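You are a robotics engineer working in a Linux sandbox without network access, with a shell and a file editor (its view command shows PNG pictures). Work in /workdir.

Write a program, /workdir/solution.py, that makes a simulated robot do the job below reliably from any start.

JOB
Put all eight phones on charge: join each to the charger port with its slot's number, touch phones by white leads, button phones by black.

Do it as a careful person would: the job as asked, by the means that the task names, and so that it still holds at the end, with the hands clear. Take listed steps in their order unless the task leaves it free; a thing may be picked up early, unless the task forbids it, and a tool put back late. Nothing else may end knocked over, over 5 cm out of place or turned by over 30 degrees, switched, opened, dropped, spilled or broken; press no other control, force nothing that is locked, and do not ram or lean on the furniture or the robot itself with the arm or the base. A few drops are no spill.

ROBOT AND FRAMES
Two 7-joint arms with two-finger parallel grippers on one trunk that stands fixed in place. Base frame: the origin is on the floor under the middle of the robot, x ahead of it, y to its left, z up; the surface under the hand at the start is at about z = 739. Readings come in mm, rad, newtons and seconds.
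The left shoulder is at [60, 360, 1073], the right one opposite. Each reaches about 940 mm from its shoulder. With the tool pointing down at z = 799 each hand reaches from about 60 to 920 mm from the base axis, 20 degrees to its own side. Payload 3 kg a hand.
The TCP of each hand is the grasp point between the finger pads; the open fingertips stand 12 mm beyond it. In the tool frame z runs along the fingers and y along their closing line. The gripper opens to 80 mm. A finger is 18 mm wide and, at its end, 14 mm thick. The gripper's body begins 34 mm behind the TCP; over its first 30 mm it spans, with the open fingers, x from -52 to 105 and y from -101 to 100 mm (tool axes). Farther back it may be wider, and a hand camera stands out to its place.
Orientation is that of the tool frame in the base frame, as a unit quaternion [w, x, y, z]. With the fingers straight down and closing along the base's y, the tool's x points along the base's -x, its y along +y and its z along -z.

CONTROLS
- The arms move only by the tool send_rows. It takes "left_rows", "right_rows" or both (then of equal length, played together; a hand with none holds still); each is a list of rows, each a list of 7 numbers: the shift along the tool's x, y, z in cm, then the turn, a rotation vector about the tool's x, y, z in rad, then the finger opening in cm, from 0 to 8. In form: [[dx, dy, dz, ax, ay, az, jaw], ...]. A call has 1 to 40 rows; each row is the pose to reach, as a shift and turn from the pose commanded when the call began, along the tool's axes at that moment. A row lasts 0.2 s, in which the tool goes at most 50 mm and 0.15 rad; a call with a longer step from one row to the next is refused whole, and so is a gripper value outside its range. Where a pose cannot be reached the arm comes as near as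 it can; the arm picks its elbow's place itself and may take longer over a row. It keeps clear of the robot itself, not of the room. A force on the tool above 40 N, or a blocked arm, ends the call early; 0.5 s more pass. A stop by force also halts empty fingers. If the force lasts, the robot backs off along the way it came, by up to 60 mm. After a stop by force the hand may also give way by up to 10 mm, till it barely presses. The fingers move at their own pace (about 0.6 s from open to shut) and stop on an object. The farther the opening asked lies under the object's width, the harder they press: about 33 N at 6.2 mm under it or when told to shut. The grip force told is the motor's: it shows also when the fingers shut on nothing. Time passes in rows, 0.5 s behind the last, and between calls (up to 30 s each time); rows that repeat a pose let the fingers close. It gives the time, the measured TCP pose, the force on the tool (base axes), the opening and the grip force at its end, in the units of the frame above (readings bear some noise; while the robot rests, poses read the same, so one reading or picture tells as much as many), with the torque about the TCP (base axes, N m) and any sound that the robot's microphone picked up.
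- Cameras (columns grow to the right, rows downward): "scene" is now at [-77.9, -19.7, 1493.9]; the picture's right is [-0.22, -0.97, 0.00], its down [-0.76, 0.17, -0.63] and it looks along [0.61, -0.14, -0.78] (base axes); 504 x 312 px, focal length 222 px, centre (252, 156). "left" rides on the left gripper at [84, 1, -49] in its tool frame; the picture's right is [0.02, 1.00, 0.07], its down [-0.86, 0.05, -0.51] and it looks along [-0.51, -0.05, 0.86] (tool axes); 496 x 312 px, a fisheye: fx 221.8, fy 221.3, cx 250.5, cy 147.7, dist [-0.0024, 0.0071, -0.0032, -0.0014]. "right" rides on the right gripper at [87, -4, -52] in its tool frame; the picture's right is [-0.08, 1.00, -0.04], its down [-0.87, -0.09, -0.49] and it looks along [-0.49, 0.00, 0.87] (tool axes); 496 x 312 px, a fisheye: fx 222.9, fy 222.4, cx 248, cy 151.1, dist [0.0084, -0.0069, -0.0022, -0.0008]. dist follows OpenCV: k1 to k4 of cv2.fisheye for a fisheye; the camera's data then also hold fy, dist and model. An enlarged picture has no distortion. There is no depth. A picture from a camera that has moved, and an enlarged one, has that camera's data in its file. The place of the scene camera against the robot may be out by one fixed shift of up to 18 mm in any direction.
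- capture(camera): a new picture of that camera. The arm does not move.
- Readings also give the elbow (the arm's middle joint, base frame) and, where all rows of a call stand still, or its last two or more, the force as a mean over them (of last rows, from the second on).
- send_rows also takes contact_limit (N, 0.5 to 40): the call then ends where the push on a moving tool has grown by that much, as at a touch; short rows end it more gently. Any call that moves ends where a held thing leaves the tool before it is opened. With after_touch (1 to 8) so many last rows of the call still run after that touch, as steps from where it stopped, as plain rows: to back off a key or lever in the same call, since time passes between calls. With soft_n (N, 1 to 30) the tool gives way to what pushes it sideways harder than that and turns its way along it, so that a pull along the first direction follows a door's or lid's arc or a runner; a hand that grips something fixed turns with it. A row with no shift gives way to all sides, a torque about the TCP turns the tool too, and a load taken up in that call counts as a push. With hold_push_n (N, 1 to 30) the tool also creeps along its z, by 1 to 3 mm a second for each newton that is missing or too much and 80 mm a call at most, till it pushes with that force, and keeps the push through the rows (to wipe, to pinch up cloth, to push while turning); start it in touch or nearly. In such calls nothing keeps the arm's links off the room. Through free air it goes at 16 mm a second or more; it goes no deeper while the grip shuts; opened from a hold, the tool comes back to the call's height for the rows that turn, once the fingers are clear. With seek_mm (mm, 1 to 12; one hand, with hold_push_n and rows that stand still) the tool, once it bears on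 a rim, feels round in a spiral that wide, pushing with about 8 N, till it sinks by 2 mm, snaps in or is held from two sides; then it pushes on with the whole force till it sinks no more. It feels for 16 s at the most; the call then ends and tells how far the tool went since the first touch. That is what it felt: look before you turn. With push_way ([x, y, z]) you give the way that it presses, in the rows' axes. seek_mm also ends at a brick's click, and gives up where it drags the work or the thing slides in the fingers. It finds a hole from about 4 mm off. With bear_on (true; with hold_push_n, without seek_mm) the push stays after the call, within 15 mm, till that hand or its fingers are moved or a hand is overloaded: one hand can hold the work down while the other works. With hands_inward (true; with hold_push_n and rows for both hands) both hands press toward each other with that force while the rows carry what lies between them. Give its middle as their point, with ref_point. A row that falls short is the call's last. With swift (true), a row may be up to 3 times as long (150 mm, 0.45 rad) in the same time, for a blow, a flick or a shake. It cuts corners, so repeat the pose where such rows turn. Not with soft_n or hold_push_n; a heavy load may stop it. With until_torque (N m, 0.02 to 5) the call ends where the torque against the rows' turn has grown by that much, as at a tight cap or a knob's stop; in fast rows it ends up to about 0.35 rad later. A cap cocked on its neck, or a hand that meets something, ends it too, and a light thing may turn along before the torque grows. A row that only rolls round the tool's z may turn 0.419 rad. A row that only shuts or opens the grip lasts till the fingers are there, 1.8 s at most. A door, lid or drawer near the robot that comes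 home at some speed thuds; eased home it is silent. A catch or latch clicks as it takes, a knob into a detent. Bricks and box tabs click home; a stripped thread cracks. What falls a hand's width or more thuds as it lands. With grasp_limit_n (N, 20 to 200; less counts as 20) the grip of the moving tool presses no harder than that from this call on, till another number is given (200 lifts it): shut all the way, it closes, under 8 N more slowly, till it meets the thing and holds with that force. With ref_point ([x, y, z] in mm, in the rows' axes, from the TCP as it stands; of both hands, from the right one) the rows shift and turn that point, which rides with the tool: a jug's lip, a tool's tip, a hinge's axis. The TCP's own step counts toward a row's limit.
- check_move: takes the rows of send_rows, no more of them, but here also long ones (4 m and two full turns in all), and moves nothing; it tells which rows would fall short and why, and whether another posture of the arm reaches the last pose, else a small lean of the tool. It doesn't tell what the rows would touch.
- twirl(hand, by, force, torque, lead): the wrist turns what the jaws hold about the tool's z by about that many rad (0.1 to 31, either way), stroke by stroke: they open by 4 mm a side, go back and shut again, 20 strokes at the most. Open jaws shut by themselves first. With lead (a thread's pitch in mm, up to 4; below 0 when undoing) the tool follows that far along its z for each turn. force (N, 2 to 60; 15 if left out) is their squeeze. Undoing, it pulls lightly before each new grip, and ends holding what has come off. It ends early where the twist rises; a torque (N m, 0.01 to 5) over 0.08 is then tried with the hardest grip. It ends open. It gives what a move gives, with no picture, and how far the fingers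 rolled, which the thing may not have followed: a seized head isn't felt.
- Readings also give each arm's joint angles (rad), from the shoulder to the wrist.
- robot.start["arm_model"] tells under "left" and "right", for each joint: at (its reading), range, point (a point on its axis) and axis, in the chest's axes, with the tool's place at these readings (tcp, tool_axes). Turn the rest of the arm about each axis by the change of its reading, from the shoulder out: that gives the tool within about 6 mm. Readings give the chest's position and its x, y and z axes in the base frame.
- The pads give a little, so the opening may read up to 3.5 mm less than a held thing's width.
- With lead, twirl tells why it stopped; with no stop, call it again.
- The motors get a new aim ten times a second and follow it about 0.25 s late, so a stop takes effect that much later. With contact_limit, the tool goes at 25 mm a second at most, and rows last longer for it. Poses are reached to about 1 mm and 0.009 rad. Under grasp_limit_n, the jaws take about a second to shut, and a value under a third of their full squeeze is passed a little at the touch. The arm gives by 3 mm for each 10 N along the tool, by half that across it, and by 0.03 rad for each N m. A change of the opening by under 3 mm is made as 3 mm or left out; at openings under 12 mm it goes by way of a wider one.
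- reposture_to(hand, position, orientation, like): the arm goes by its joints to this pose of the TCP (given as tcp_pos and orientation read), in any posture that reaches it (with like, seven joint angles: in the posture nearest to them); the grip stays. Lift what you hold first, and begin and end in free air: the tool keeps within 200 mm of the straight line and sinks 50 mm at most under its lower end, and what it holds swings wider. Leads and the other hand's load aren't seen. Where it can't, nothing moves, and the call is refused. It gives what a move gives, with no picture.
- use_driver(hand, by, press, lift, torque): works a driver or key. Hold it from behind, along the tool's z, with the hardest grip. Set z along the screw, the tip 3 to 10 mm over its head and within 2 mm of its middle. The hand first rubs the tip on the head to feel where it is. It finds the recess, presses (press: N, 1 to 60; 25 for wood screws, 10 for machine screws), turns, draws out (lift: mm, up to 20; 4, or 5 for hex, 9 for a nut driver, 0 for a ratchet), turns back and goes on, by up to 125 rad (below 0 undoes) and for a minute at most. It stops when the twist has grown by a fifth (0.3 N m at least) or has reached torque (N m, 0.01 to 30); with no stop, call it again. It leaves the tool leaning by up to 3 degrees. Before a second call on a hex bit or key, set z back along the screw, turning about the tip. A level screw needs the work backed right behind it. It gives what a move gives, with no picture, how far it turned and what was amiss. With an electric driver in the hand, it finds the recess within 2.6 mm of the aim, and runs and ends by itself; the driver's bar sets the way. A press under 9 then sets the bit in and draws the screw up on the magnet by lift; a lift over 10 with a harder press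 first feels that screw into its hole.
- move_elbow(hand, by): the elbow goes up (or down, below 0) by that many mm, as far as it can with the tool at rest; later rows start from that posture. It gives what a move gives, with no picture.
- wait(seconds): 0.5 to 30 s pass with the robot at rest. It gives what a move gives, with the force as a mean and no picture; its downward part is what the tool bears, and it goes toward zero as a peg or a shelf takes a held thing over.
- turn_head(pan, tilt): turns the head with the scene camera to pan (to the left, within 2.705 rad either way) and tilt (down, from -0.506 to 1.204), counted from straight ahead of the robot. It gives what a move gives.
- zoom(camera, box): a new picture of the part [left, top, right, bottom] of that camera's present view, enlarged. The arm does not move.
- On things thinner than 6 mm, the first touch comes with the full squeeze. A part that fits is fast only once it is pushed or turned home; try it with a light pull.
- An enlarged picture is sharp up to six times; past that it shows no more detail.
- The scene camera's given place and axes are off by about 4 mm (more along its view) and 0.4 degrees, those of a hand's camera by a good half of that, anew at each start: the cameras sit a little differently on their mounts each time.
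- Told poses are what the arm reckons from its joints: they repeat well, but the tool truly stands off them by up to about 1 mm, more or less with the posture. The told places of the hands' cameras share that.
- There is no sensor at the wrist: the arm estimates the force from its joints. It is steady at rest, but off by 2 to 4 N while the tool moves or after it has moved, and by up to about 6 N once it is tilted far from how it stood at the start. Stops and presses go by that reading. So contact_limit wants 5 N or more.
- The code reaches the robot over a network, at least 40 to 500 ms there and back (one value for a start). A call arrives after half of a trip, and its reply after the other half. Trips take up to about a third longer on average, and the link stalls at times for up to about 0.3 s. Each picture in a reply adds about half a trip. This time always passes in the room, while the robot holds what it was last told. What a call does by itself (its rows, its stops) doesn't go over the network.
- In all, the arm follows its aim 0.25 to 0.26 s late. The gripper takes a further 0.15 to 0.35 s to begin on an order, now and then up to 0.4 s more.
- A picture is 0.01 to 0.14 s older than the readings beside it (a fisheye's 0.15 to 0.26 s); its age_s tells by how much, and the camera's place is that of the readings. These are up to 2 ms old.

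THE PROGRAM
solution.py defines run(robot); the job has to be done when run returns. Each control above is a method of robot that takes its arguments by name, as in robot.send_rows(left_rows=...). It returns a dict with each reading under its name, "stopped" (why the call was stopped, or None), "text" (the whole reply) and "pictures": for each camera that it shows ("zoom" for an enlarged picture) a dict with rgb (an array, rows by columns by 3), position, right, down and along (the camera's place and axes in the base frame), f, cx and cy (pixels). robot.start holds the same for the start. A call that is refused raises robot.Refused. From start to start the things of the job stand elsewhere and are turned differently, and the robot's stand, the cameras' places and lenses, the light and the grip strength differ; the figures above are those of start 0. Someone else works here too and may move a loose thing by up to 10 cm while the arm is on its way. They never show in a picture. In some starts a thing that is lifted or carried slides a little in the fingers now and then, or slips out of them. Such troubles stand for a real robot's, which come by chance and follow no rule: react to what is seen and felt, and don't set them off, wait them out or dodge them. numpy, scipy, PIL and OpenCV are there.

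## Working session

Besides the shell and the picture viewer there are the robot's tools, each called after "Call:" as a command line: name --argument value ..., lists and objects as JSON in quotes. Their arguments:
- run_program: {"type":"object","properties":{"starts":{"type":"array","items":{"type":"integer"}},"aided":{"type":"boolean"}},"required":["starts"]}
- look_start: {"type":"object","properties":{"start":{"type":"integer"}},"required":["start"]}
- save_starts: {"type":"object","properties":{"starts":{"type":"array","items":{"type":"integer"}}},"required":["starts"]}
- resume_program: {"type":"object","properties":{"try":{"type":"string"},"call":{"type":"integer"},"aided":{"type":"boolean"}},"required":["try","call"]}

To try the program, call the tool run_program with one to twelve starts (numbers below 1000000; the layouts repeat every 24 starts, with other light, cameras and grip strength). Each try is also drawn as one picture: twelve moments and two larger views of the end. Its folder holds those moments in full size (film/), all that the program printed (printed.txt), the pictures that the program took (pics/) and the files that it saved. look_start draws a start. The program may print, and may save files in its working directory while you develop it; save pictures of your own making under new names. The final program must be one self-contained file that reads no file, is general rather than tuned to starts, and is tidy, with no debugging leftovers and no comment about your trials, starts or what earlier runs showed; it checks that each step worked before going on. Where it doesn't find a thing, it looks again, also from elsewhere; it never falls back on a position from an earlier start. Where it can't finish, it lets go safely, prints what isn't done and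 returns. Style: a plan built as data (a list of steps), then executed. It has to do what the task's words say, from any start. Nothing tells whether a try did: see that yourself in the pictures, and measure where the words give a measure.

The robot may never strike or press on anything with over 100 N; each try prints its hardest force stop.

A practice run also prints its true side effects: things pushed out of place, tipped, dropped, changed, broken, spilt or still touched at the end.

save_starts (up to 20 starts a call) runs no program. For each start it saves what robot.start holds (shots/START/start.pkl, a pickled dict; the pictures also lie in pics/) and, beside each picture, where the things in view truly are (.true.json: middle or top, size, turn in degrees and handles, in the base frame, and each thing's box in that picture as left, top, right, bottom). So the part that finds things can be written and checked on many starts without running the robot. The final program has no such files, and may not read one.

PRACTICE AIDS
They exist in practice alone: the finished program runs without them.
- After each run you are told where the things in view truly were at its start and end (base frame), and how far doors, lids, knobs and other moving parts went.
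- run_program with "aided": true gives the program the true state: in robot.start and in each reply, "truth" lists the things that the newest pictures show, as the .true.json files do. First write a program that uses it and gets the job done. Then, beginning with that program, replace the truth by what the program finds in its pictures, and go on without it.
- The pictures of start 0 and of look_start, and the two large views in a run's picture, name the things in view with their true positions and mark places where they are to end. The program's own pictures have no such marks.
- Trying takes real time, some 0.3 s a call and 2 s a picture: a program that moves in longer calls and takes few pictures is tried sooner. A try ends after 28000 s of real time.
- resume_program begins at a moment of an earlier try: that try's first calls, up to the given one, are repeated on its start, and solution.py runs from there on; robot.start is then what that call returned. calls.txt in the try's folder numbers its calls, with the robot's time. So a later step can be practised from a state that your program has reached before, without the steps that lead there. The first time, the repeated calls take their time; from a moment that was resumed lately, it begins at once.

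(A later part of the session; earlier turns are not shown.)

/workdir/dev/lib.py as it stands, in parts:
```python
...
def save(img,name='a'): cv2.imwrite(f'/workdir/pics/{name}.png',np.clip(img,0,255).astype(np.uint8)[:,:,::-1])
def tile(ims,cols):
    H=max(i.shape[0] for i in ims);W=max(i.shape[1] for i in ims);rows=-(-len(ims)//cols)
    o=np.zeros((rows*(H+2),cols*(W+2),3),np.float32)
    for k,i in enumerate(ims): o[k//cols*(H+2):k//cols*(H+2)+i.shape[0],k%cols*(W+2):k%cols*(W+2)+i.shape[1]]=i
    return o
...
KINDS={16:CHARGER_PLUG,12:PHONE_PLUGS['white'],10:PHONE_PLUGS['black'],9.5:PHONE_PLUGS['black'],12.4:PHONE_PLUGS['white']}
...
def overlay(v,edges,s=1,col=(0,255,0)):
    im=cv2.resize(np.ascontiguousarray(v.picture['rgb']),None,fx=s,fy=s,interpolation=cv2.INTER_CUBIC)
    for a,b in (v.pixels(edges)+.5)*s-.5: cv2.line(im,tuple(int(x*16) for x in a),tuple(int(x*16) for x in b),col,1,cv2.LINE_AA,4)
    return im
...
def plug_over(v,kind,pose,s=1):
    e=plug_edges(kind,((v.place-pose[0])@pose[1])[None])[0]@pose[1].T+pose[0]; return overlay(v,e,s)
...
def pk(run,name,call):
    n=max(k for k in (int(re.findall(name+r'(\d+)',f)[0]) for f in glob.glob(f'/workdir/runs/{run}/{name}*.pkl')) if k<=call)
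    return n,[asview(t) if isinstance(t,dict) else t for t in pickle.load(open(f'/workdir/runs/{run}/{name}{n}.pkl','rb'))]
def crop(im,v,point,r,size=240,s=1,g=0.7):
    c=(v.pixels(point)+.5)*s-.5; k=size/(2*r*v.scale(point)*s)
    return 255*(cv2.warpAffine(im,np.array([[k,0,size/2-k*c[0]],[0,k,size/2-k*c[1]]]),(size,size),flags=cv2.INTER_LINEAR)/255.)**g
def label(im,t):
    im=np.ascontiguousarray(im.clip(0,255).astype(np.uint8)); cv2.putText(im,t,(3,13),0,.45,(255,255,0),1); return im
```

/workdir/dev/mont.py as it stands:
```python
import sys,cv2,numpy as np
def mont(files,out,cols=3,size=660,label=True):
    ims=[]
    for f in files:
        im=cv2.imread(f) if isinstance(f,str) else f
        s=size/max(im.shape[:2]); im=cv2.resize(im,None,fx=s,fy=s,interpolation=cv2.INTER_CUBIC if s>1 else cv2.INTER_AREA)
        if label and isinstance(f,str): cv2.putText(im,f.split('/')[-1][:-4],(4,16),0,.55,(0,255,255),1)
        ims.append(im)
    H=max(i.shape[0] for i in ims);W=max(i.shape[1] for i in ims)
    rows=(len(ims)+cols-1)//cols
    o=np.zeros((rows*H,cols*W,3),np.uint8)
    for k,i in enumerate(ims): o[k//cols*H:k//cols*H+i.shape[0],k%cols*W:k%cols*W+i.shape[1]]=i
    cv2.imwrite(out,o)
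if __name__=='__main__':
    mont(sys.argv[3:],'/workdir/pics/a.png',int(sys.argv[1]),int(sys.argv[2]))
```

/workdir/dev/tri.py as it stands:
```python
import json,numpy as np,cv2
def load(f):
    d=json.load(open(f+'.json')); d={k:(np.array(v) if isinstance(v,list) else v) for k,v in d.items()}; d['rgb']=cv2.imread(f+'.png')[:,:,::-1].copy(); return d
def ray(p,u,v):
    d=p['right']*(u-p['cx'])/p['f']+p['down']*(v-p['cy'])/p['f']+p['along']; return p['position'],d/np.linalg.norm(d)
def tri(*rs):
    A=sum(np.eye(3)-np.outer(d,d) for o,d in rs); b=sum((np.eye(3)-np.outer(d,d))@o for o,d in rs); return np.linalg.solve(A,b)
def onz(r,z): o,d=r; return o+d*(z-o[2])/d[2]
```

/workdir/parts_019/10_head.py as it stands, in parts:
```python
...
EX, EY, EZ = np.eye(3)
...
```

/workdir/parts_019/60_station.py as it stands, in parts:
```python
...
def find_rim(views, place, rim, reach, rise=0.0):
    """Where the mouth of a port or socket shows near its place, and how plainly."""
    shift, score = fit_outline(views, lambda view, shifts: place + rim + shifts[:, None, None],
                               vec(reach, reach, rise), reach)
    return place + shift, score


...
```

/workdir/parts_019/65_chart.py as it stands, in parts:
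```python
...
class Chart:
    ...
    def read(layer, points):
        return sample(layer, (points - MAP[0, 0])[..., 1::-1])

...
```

View /workdir/pics/a.png

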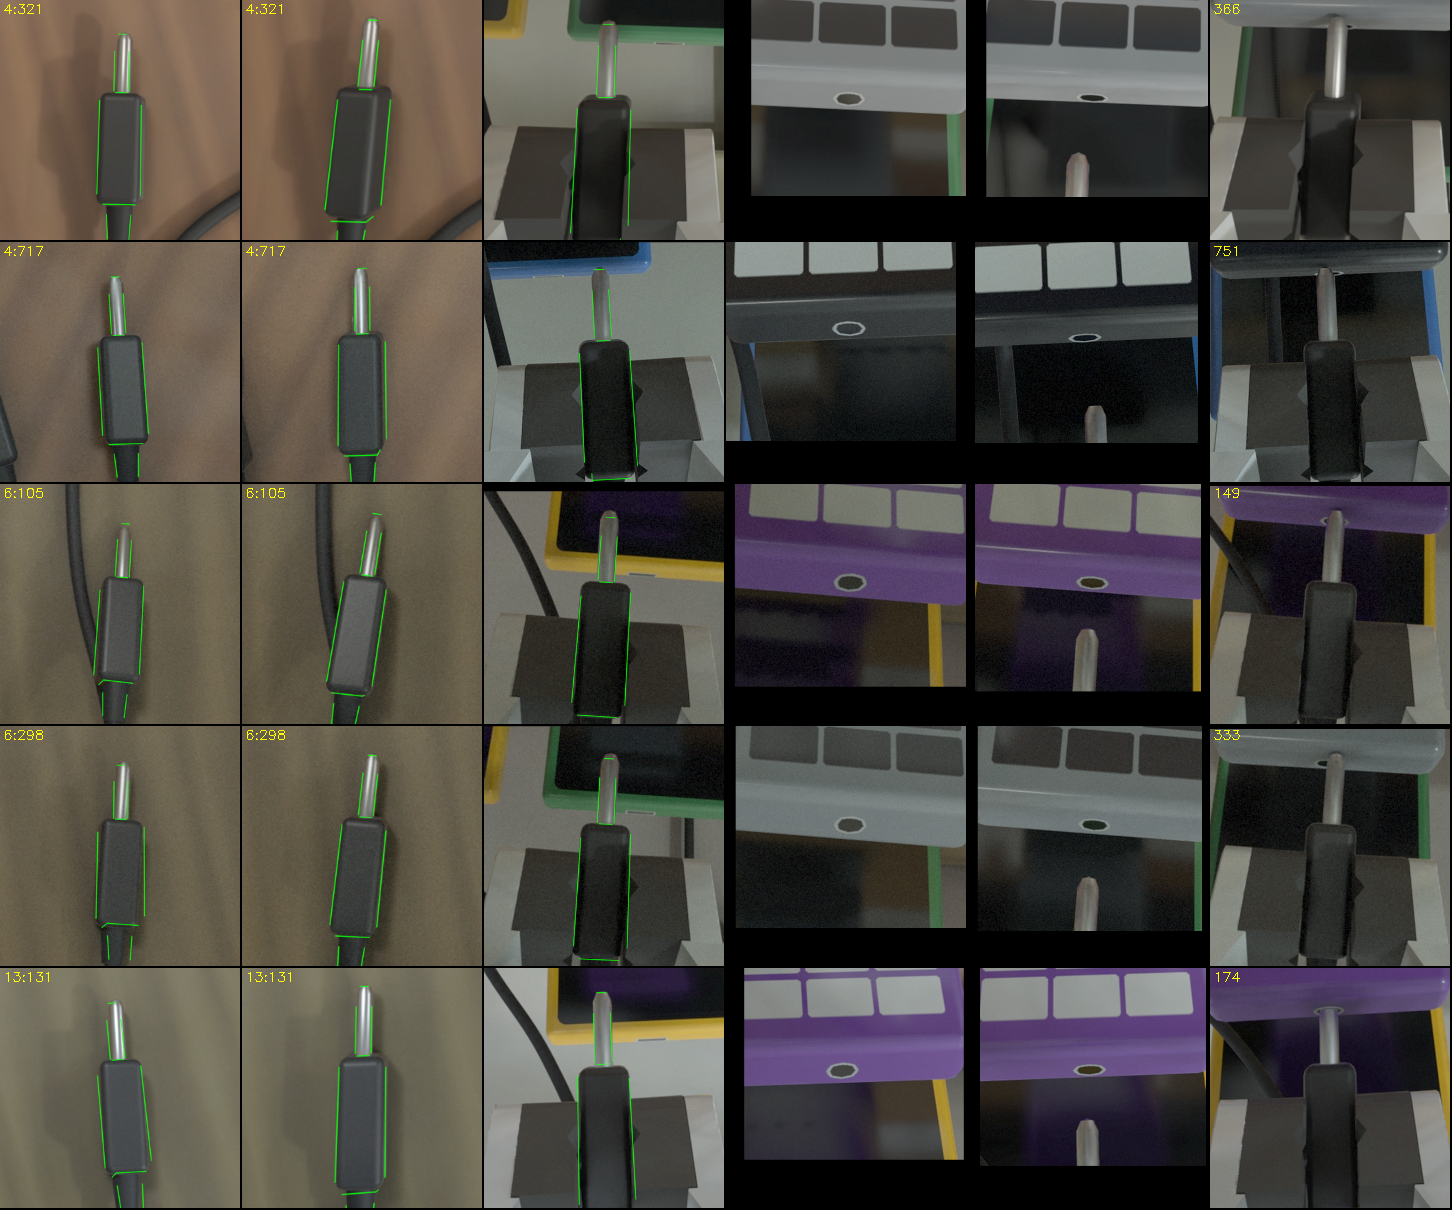

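```bash
cd /workdir && python - <<'E'
exec(open('dev/lib.py').read())
ims=[]
for s,c in ((12,841),(4,1521),(7,1797),(8,1605),(11,1413)):
    r=f'019_start{s}'; n,(v,w,found,pose,lim)=pk(r,'fit',c); n2,(*vs,w,f2,_,_)=pk(r,'fit',n-1); k=KINDS[w]
    for u in vs: ims.append(label(crop(plug_over(u,k,f2),u,f2[0]-10*f2[1][:,0],28,200),f'{s}:{n2}'))
    ims.append(crop(plug_over(v,k,found),v,found[0]-8*found[1][:,0],22,200))
    n3,(*ms,mouth,w)=pk(r,'mouth',c); fm,sc=find_rim(ms,mouth,k.rim,3.5,3.5)
    for u in ms: ims.append(crop(overlay(u,fm+k.rim[8:]),u,mouth+3*EZ,16,200))
save(tile(ims,6))
E
```

```text
(no output)
```

View /workdir/pics/a.png

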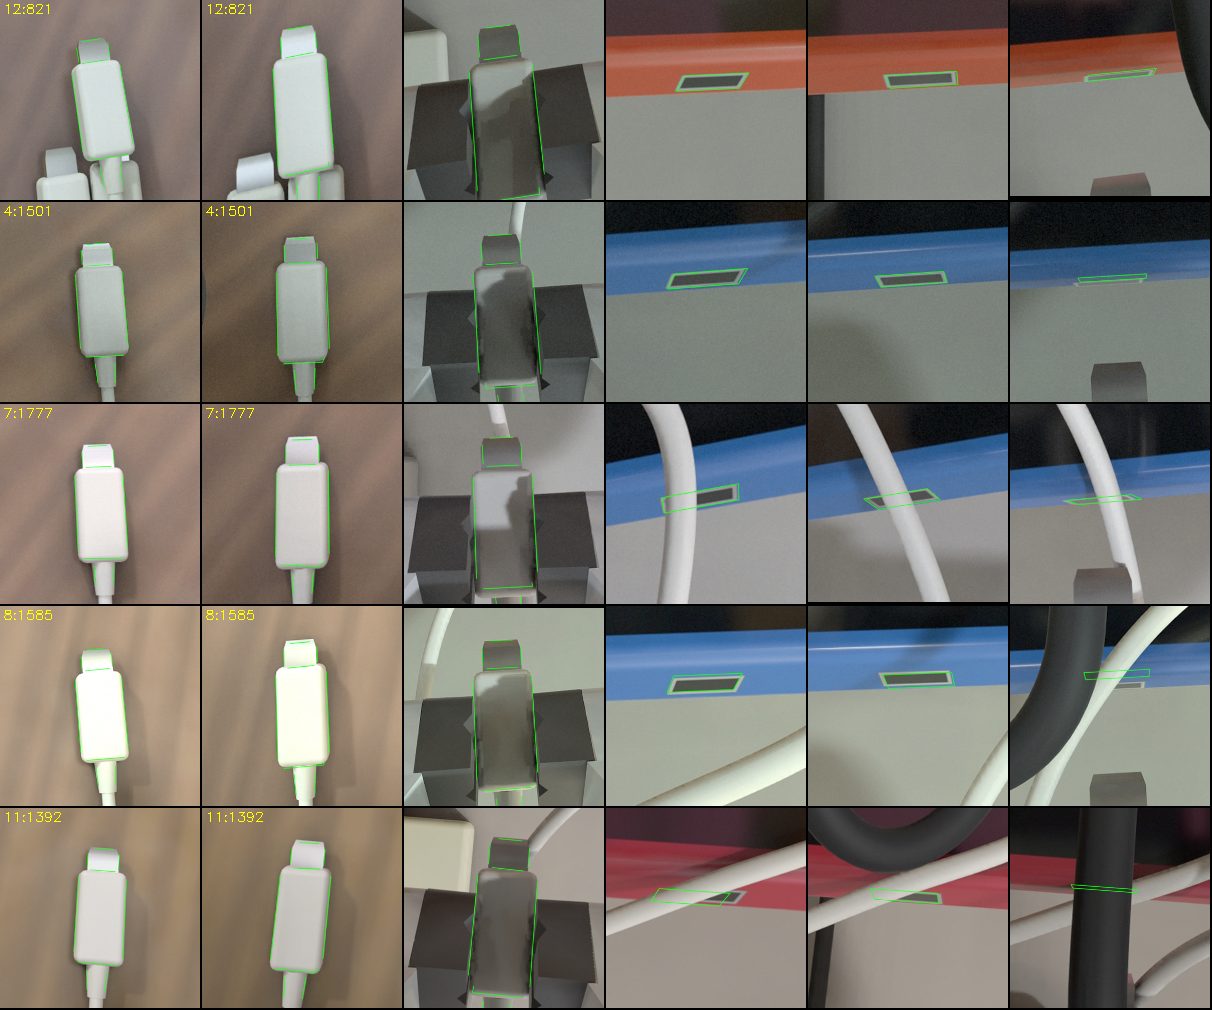

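```bash
cd /workdir && cat > dev/sh.py <<'E'
"""sh.py RUN [starts]: each free end as found, with what came of it"""
import glob,re,sys
nums=lambda x:[float(v) for v in re.findall(r'-?\d+\.?\d*(?:e-?\d+)?',x)]
for f in sorted(glob.glob(f'/workdir/runs/{sys.argv[1]}_start*/log.txt'),key=lambda f:int(re.findall(r'start(\d+)',f)[0])):
    s=re.findall(r'start(\d+)',f)[0]; out={}; on=False
    if sys.argv[2:] and s not in sys.argv[2:]: continue
    for l in open(f):
        m=re.match(r'\[(\d+) (\d+)s\] +(.*)',l)
        if not m: continue
        c,t,x=m.groups(); w=x.split()
        if x.startswith('STEP connect'): n=w[2]; on=False
        if w[0]=='takeable?' and ' off ' in x:
            v=nums(x); out.setdefault(n,[]).append(f'{v[1]:.0f},{v[2]:.0f},{v[4]:.0f}'+(' L' if v[5]>=10 else ' ')); on=True; k=0 if v[5]<10 else 9; lies=0
        if not on: continue
        if w[0]=='plans' and k<2: k+=1; v=nums(x); out[n][-1]+=str(min(9,int(v[0]*10))) if v else '-'
        if w[0]=='lies' and not lies: v=nums(x); lies=1; out[n][-1]+=(f'r{v[7]:.0f}' if v[0]>10 and abs(v[7])>15 else '')+(f'p{v[6]:.0f}' if not -8<v[6]<19 else '')+('?' if v[1]<=.3 else '')
        if w[0]=='closed' and w[1]!='None': out[n][-1]+='*'
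    print(s,' '.join(f'#{n}['+'; '.join(o[:4])+(f' +{len(o)-4}' if o[4:] else '')+']' for n,o in out.items()))
E
python dev/sh.py 019
```

```text
0 #7[-98,-294,-126 L; -128,-291,-124 -4*] #4[-110,-232,-106 Lr28p20; -120,-249,-112 Lr20; -121,-246,-112 L; -90,-249,-104 L +8] #3[-36,293,124 --; -49,304,124 --r24; -7,310,112 --r-20; -64,304,128 --r-18 +4]
1 #8[-52,-313,-126 L?; -76,-333,-130 -2*] #7[-39,-254,-110 --; -69,-298,-132 --; -29,-327,-118 --; -69,-247,-144 -- +2] #6[-156,105,-182 02?; -155,105,-180 02?; -157,105,-180 02?] #4[-31,-249,-96 --r16; -121,-243,-116 -2r-27*] #3[-57,-201,-104 --r48; -75,305,92 -2r69; -87,307,100 -2r76; -91,268,86 Lr51 +2] #2[-63,315,124 01; -72,310,134 L; -31,340,108 01; -33,335,118 -- +1] #1[32,332,100 --r25; -53,335,108 01r40; -116,344,112 01r42; 3,341,68 03r66]
2 #7[-109,-274,-120 11*] #6[-92,277,132 L; -48,-44,-94 --; -115,240,124 L?; -119,241,132 L? +2] #4[-9,-256,-104 L; -119,-242,-136 00*] #3[-112,-231,-102 Lr17; -63,309,88 L; -62,282,90 Lr16; -14,310,80 11r20* +6] #2[-27,330,120 --r21; -6,334,114 --r19; -21,334,120 --; -64,332,128 10 +4] #1[25,409,96 12*]
4 #8[-8,-270,-74 --; -98,-243,70 -2p-13?; -87,-340,-8 L; -87,-337,-6 L +1] #7[-56,-295,-136 L; -35,-313,-108 -1*] #6[-60,213,122 --; -92,245,96 L; -91,245,94 L; -91,244,94 L] #5[-27,220,106 --; -89,250,116 01*; 91,228,94 --?; 102,229,-12 --] #4[-30,-252,-90 L; -120,-244,-114 -1*] #3[-60,-199,-136 --r-26; -59,288,122 01r-71p-13; -4,311,106 --; -116,285,122 00*] #2[-68,377,118 01*] #1[92,365,72 01r-85; -88,324,144 00*]
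5 #8[-86,-350,-112 L; -104,-348,-114 -8*] #7[-33,-328,-98 45*] #6[-87,253,110 L; -102,249,120 L; -75,172,90 --?] #5[10,280,64 L; -87,253,92 L] #4[-39,-239,-86 --r17; -90,-252,-106 03*] #2[-69,380,108 01*]
6 #8[-49,-352,-100 12*] #7[-29,-324,-106 11*] #5[-96,272,138 00*] #4[-9,-252,-84 --; -91,-250,-108 01*] #3[-60,-199,-104 --?; -86,309,86 12*] #2[-69,380,108 11*]
7 #8[-45,-350,-102 24*] #6[-110,233,120 01*] #5[-54,-182,-116 --?; -94,-239,-108 12*] #4[-50,-242,-94 --; -92,-248,-108 02*] #3[5,-229,-80 --; -58,279,78 03r-76; -92,266,80 03r-67; -16,312,78 03r-84 +8] #2[12,379,98 01*] #1[-60,347,128 10r-19*]
8 #8[32,-352,-98 --; -28,-318,-108 01*] #7[-57,-260,-138 --; -50,-244,-148 --; -44,-259,-146 --; -51,-211,-164 -- +5] #6[-52,215,118 --; -106,235,128 01*] #5[-55,289,108 10*] #4[-7,-244,-98 --; -90,-248,-110 01*] #3[-86,-196,-116 --r66; -79,312,88 11r60; -94,271,90 11r-85; -18,313,78 11r-85 +5] #2[34,300,62 12r-86; -50,345,98 11*] #1[-55,414,104 10*; -52,398,152 --r33; -62,340,154 01*; -127,286,94 11r52 +2]
10 #8[-2,-351,-92 21*] #7[-8,-327,-100 11*] #6[-70,161,146 --?] #5[-13,297,98 10*] #4[-50,-238,-100 --r25; -91,-248,-108 01*] #2[-58,383,106 11*]
11 #6[-73,181,130 --; -119,239,126 00*] #4[-57,-239,-122 Lr16; -127,-244,-130 L; -94,-245,-128 L; -96,-246,-128 Lr-16 +8] #3[-48,291,126 --; -82,279,136 --; -35,306,120 --r-23; -120,298,134 00*] #2[-33,383,98 01*]
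12 #8[-66,-348,-106 -2*] #6[-93,196,128 --; -120,241,126 01*] #5[-62,285,110 00*] #4[-56,-230,-102 Lr22; -55,-230,-102 L; -55,-230,-102 L] #3[-46,292,126 --; -79,278,134 --; -35,305,120 --r-80; -41,342,118 L +1] #2[-54,363,120 01*]
13 #8[-51,-347,-106 -1*] #7[-40,-320,-106 -1*] #6[-69,254,114 01*] #5[-48,-273,-84 -1*] #4[-30,-253,-94 --; -90,-249,-108 -1*] #3[-33,-229,-88 --; -77,308,88 01r-16*; -77,295,92 01*] #2[-70,248,160 --r-84; 25,349,84 01r85; -127,350,136 01r-86; -142,298,164 00r85 +5]
```

```bash
cd /workdir && wc -l parts/*.py && cat parts/10_head.py parts/15_dev.py parts/20_model.py
```

```text
  106 parts/10_head.py
   48 parts/15_dev.py
   76 parts/20_model.py
   99 parts/30_kin.py
  126 parts/40_view.py
  315 parts/50_arm.py
   86 parts/60_station.py
  168 parts/65_chart.py
  301 parts/70_handle.py
  438 parts/80_job.py
 1763 total
"""Put eight phones on charge: each lead goes into its charger port, then into its phone.

Lengths are in mm. Places are given in the bench frame: its origin lies on the bench
under the middle of the charger's ports, x runs toward the rack, y to the left, z up.
"""
from dataclasses import dataclass
from itertools import islice

import cv2
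import numpy as np
from scipy.optimize import least_squares
from scipy.sparse.csgraph import dijkstra
from scipy.spatial.transform import Rotation

# ---------------------------------------------------------------- geometry

EX, EY, EZ = np.eye(3)
DOWN = np.diag([-1.0, 1.0, -1.0])


def vec(*values):
    return np.array(values, float)


def unit(v):
    return v / (np.linalg.norm(v, axis=-1, keepdims=True) + 1e-12)


def turn(rotvec):
    return Rotation.from_rotvec(rotvec).as_matrix()


def rotvec_of(matrix):
    return Rotation.from_matrix(matrix).as_rotvec()


def heading(angle):
    return np.stack([np.cos(angle), np.sin(angle), np.zeros_like(angle)], -1)


def bearing(way):
    return np.arctan2(way[1], way[0])


def attitude(camera_side, lift):
    """Tool axes with the camera toward a heading, raised (or lowered) by an angle."""
    return turn(EZ * (camera_side - np.pi)) @ turn(EY * lift) @ DOWN


def in_steps(poses, shift, twist):
    """The poses with others between them, at most that many mm and rad apart."""
    track = [poses[0]]
    for (start, was), (end, tool) in zip(poses, poses[1:]):
        change = rotvec_of(was.T @ tool)
        count = int(np.ceil(max(1, np.linalg.norm(end - start) / shift, np.linalg.norm(change) / twist)))
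        track += [(start + (end - start) * share, was @ turn(change * share))
                  for share in np.arange(1, count + 1) / count]
    return track


def shifted(pose, shift):
    return pose[0] + shift, pose[1]


def raised(pose, height):
    return shifted(pose, height * EZ)


def nested(outer, inner):
    return outer[0] + outer[1] @ inner[0], outer[1] @ inner[1]


def relative(pose, outer):
    return (pose[0] - outer[0]) @ outer[1], outer[1].T @ pose[1]


def wrapped(angle):
    return (angle + np.pi) % (2 * np.pi) - np.pi


def grid(*axes):
    return np.stack(np.meshgrid(*axes, indexing="ij"), -1).astype(float)


def span(half, step):
    count = int(round(half / step))
    return np.arange(-count, count + 1) * float(step)


def ring(corners):
    return np.stack([corners, np.roll(corners, -1, 0)], 1)


def oblong(depth, width):
    corners = [(1, 1), (1, 0), (1, -1), (0, -1), (-1, -1), (-1, 0), (-1, 1), (0, 1)]
    return ring(np.array([(x * depth / 2, y * width / 2, 0) for x, y in corners]))


def circle(diameter):
    return ring(heading(np.arange(12) * np.pi / 6) * diameter / 2)


class Setback(Exception):
    """A step did not work; it may be tried again."""


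import pickle, time  # dev
np.set_printoptions(precision=2, suppress=True, linewidth=200)  # dev
LOG = []  # dev
CALLS = [0, 0.0]  # dev
def note(*a):  # dev
    LOG.append(f"[{CALLS[0]} {CALLS[1]:.0f}s] " + " ".join(f"{x:.2f}" if isinstance(x, (float, np.floating)) else str(x) for x in a))  # dev
    if CALLS[0]: open("log.txt", "w").write("\n".join(LOG) + "\n")  # dev
    elif 'STEP' not in LOG[-1]: print(LOG[-1])  # dev
def keep(name, thing):  # dev
    if CALLS[0]: pickle.dump([{k: v for k, v in t.__dict__.items() if k != "blurred"} if isinstance(t, View) else t for t in thing] if isinstance(thing, tuple) else thing, open(f"{name}.pkl", "wb"))  # dev
class Counting:  # dev
    def __init__(self, robot): self._r = robot  # dev
    def __getattr__(self, n):  # dev
        v = getattr(self._r, n)  # dev
        if n in ("start", "Refused"): return v  # dev
        def f(**k):  # dev
            CALLS[0] += 1  # dev
            try: r = v(**k)  # dev
            except self._r.Refused as e: note("REFUSED", n, str(e)[:150]); raise  # dev
            CALLS[1] = r.get("clock", CALLS[1])  # dev
            with open("trace.pkl", "ab") as out: pickle.dump((CALLS[0], n, k, {a: b for a, b in r.items() if a != "pictures"}), out)  # dev
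            for p in (r.get("pictures") or {}).values(): p["call"] = CALLS[0]  # dev
            if r.get("stopped") and "contact_limit" not in k: note("STOPPED", n, r["stopped"])  # dev
            if r.get("heard") and r["heard"] != "snap": note("HEARD", n, r["heard"])  # dev
            return r  # dev
        return f  # dev
RESUME = None  # dev
def snapshot(job, index):  # dev
    start = {k: v for k, v in job.robot.start.items() if k not in ("truth", "text")}  # dev
    start["pictures"] = {n: dict(p, rgb=p["rgb"].shape) for n, p in start["pictures"].items()}  # dev
    keep(f"state{CALLS[0]}", dict(index=index, start=start, job={k: v for k, v in job.__dict__.items() if k not in ("robot", "arms", "arm_at")},  # dev
         arms={a.name: {k: v for k, v in a.__dict__.items() if k not in ("robot", "other", "reply", "linkage", "random", "lens")} for a in job.arms}))  # dev
def dev_start(robot):  # dev
    robot = Counting(robot)  # dev
    if not RESUME: return robot, Job(robot), 0  # dev
    import base64  # dev
    state, now = pickle.loads(base64.b64decode(RESUME[1])), robot.start  # dev
    for p in state["start"]["pictures"].values(): p["rgb"] = np.zeros(p["rgb"], np.uint8)  # dev
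    robot.start = state["start"]  # dev
    job = Job(robot)  # dev
    job.__dict__.update(state["job"])  # dev
    CALLS[:] = RESUME[0], now["clock"]  # dev
    for a in job.arms:  # dev
        a.__dict__.update(state["arms"][a.name])  # dev
        a.reply = now if "left_tcp_pos" in now else robot.wait(seconds=0.5)  # dev
        a.set_frame(a.frame)  # dev
        a.jaw = min(a.opening, 80)  # dev
    return robot, job, state["index"]  # dev
# ---------------------------------------------------------------- the equipment

BENCH_HEIGHT = 739.0
BENCH_TOP = np.array([[-180, -458], [308, 450]], float)
CHARGER_TOP = 30.0
PORTS = {n: vec(0, 135 - 30 * n, CHARGER_TOP) for n in range(1, 9)}
SOCKETS = {n: vec(164, 220 - 88 * n, 161) if n <= 4 else vec(92, 572 - 88 * n, 127)
           for n in range(1, 9)}

# Boxes (low corner, high corner) that the arms keep out of.
STATION = np.array([
    [[-31, -128, 0], [25, 128, 30]],         # charger
    [[-14, -152, 0], [12, 152, 7]],          # its screws
    [[53, -179, 0], [199, 179, 55]],         # rack
    [[84, -158, 0], [100, 158, 127]],        # button phones
    [[157, -170, 0], [171, 170, 161]],       # touch phones
], float)
MAINS_CORD = np.array([[20, -8, 0], [310, 8, 12]], float)
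FIXTURES = np.concatenate([STATION, [
    [[306, -2000, 0], [900, 2000, 2000]],    # wall
    [[265, -50, 180], [900, 50, 300]],       # wall outlet
    [[-200, 448, 0], [900, 2000, 25]],       # the neighbour's mat
    [[150, 500, 0], [900, 2000, 330]],       # the neighbour's board
    [[-400, -2000, 0], [900, -540, 90]],     # things on the next table
]])
WITH_CORDS = np.concatenate([FIXTURES, [[[-40, -130, 0], [60, 130, 130]], [[30, -160, 0], [190, 160, 230]]]])

BODY, SLEEVE, CORD = 24.0, 8.0, 365.0
BODY_ROUND = 1.3


@dataclass(eq=False)
class Kind:
    """A kind of plug. Its frame lies where the pin leaves the body, with x toward the tip."""
    width: float
    thick: float
    pin_width: float
    pin_thick: float
    pin_round: float
    pin: float
    most_roll: float
    rim: np.ndarray


CHARGER_PLUG = Kind(16, 9, 12, 4.5, 0, 9, 0.25, np.vstack([oblong(5.6, 13.2), oblong(7, 14.6)]))
PHONE_PLUGS = {"white": Kind(12.5, 7, 8.3, 2.6, 0, 6, 0.62, np.vstack([oblong(3.4, 9), oblong(5.2, 10.8)])),
               "black": Kind(9.5, 9, 3.3, 3.3, 1.65, 14, np.pi, np.vstack([circle(4.4), circle(6.2)]))}
COLOURS = {n: "white" if n <= 4 else "black" for n in SOCKETS}
LANDMARKS = ([(place, CHARGER_PLUG.rim) for place in PORTS.values()]
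             + [(place, PHONE_PLUGS[COLOURS[n]].rim) for n, place in SOCKETS.items()])


@dataclass(eq=False)
class Plug:
    """A plug that lies on the bench."""
    kind: Kind
    colour: str
    place: np.ndarray
    yaw: float
    likeness: float = 1.0
    pitch: float = 0.0
    roll: float = 0.0

    @property
    def pose(self):
        return self.place, turn(EZ * self.yaw) @ turn(EY * self.pitch) @ turn(EX * self.roll)

    @property
    def lies_well(self):
        """Whether leaning fingers can stand it upright in its mouth from the way it lies."""
        return abs(self.roll) < self.kind.most_roll and -0.14 < self.pitch < 0.33

    def at(self, ahead):
        return self.place + ahead * heading(self.yaw)
```

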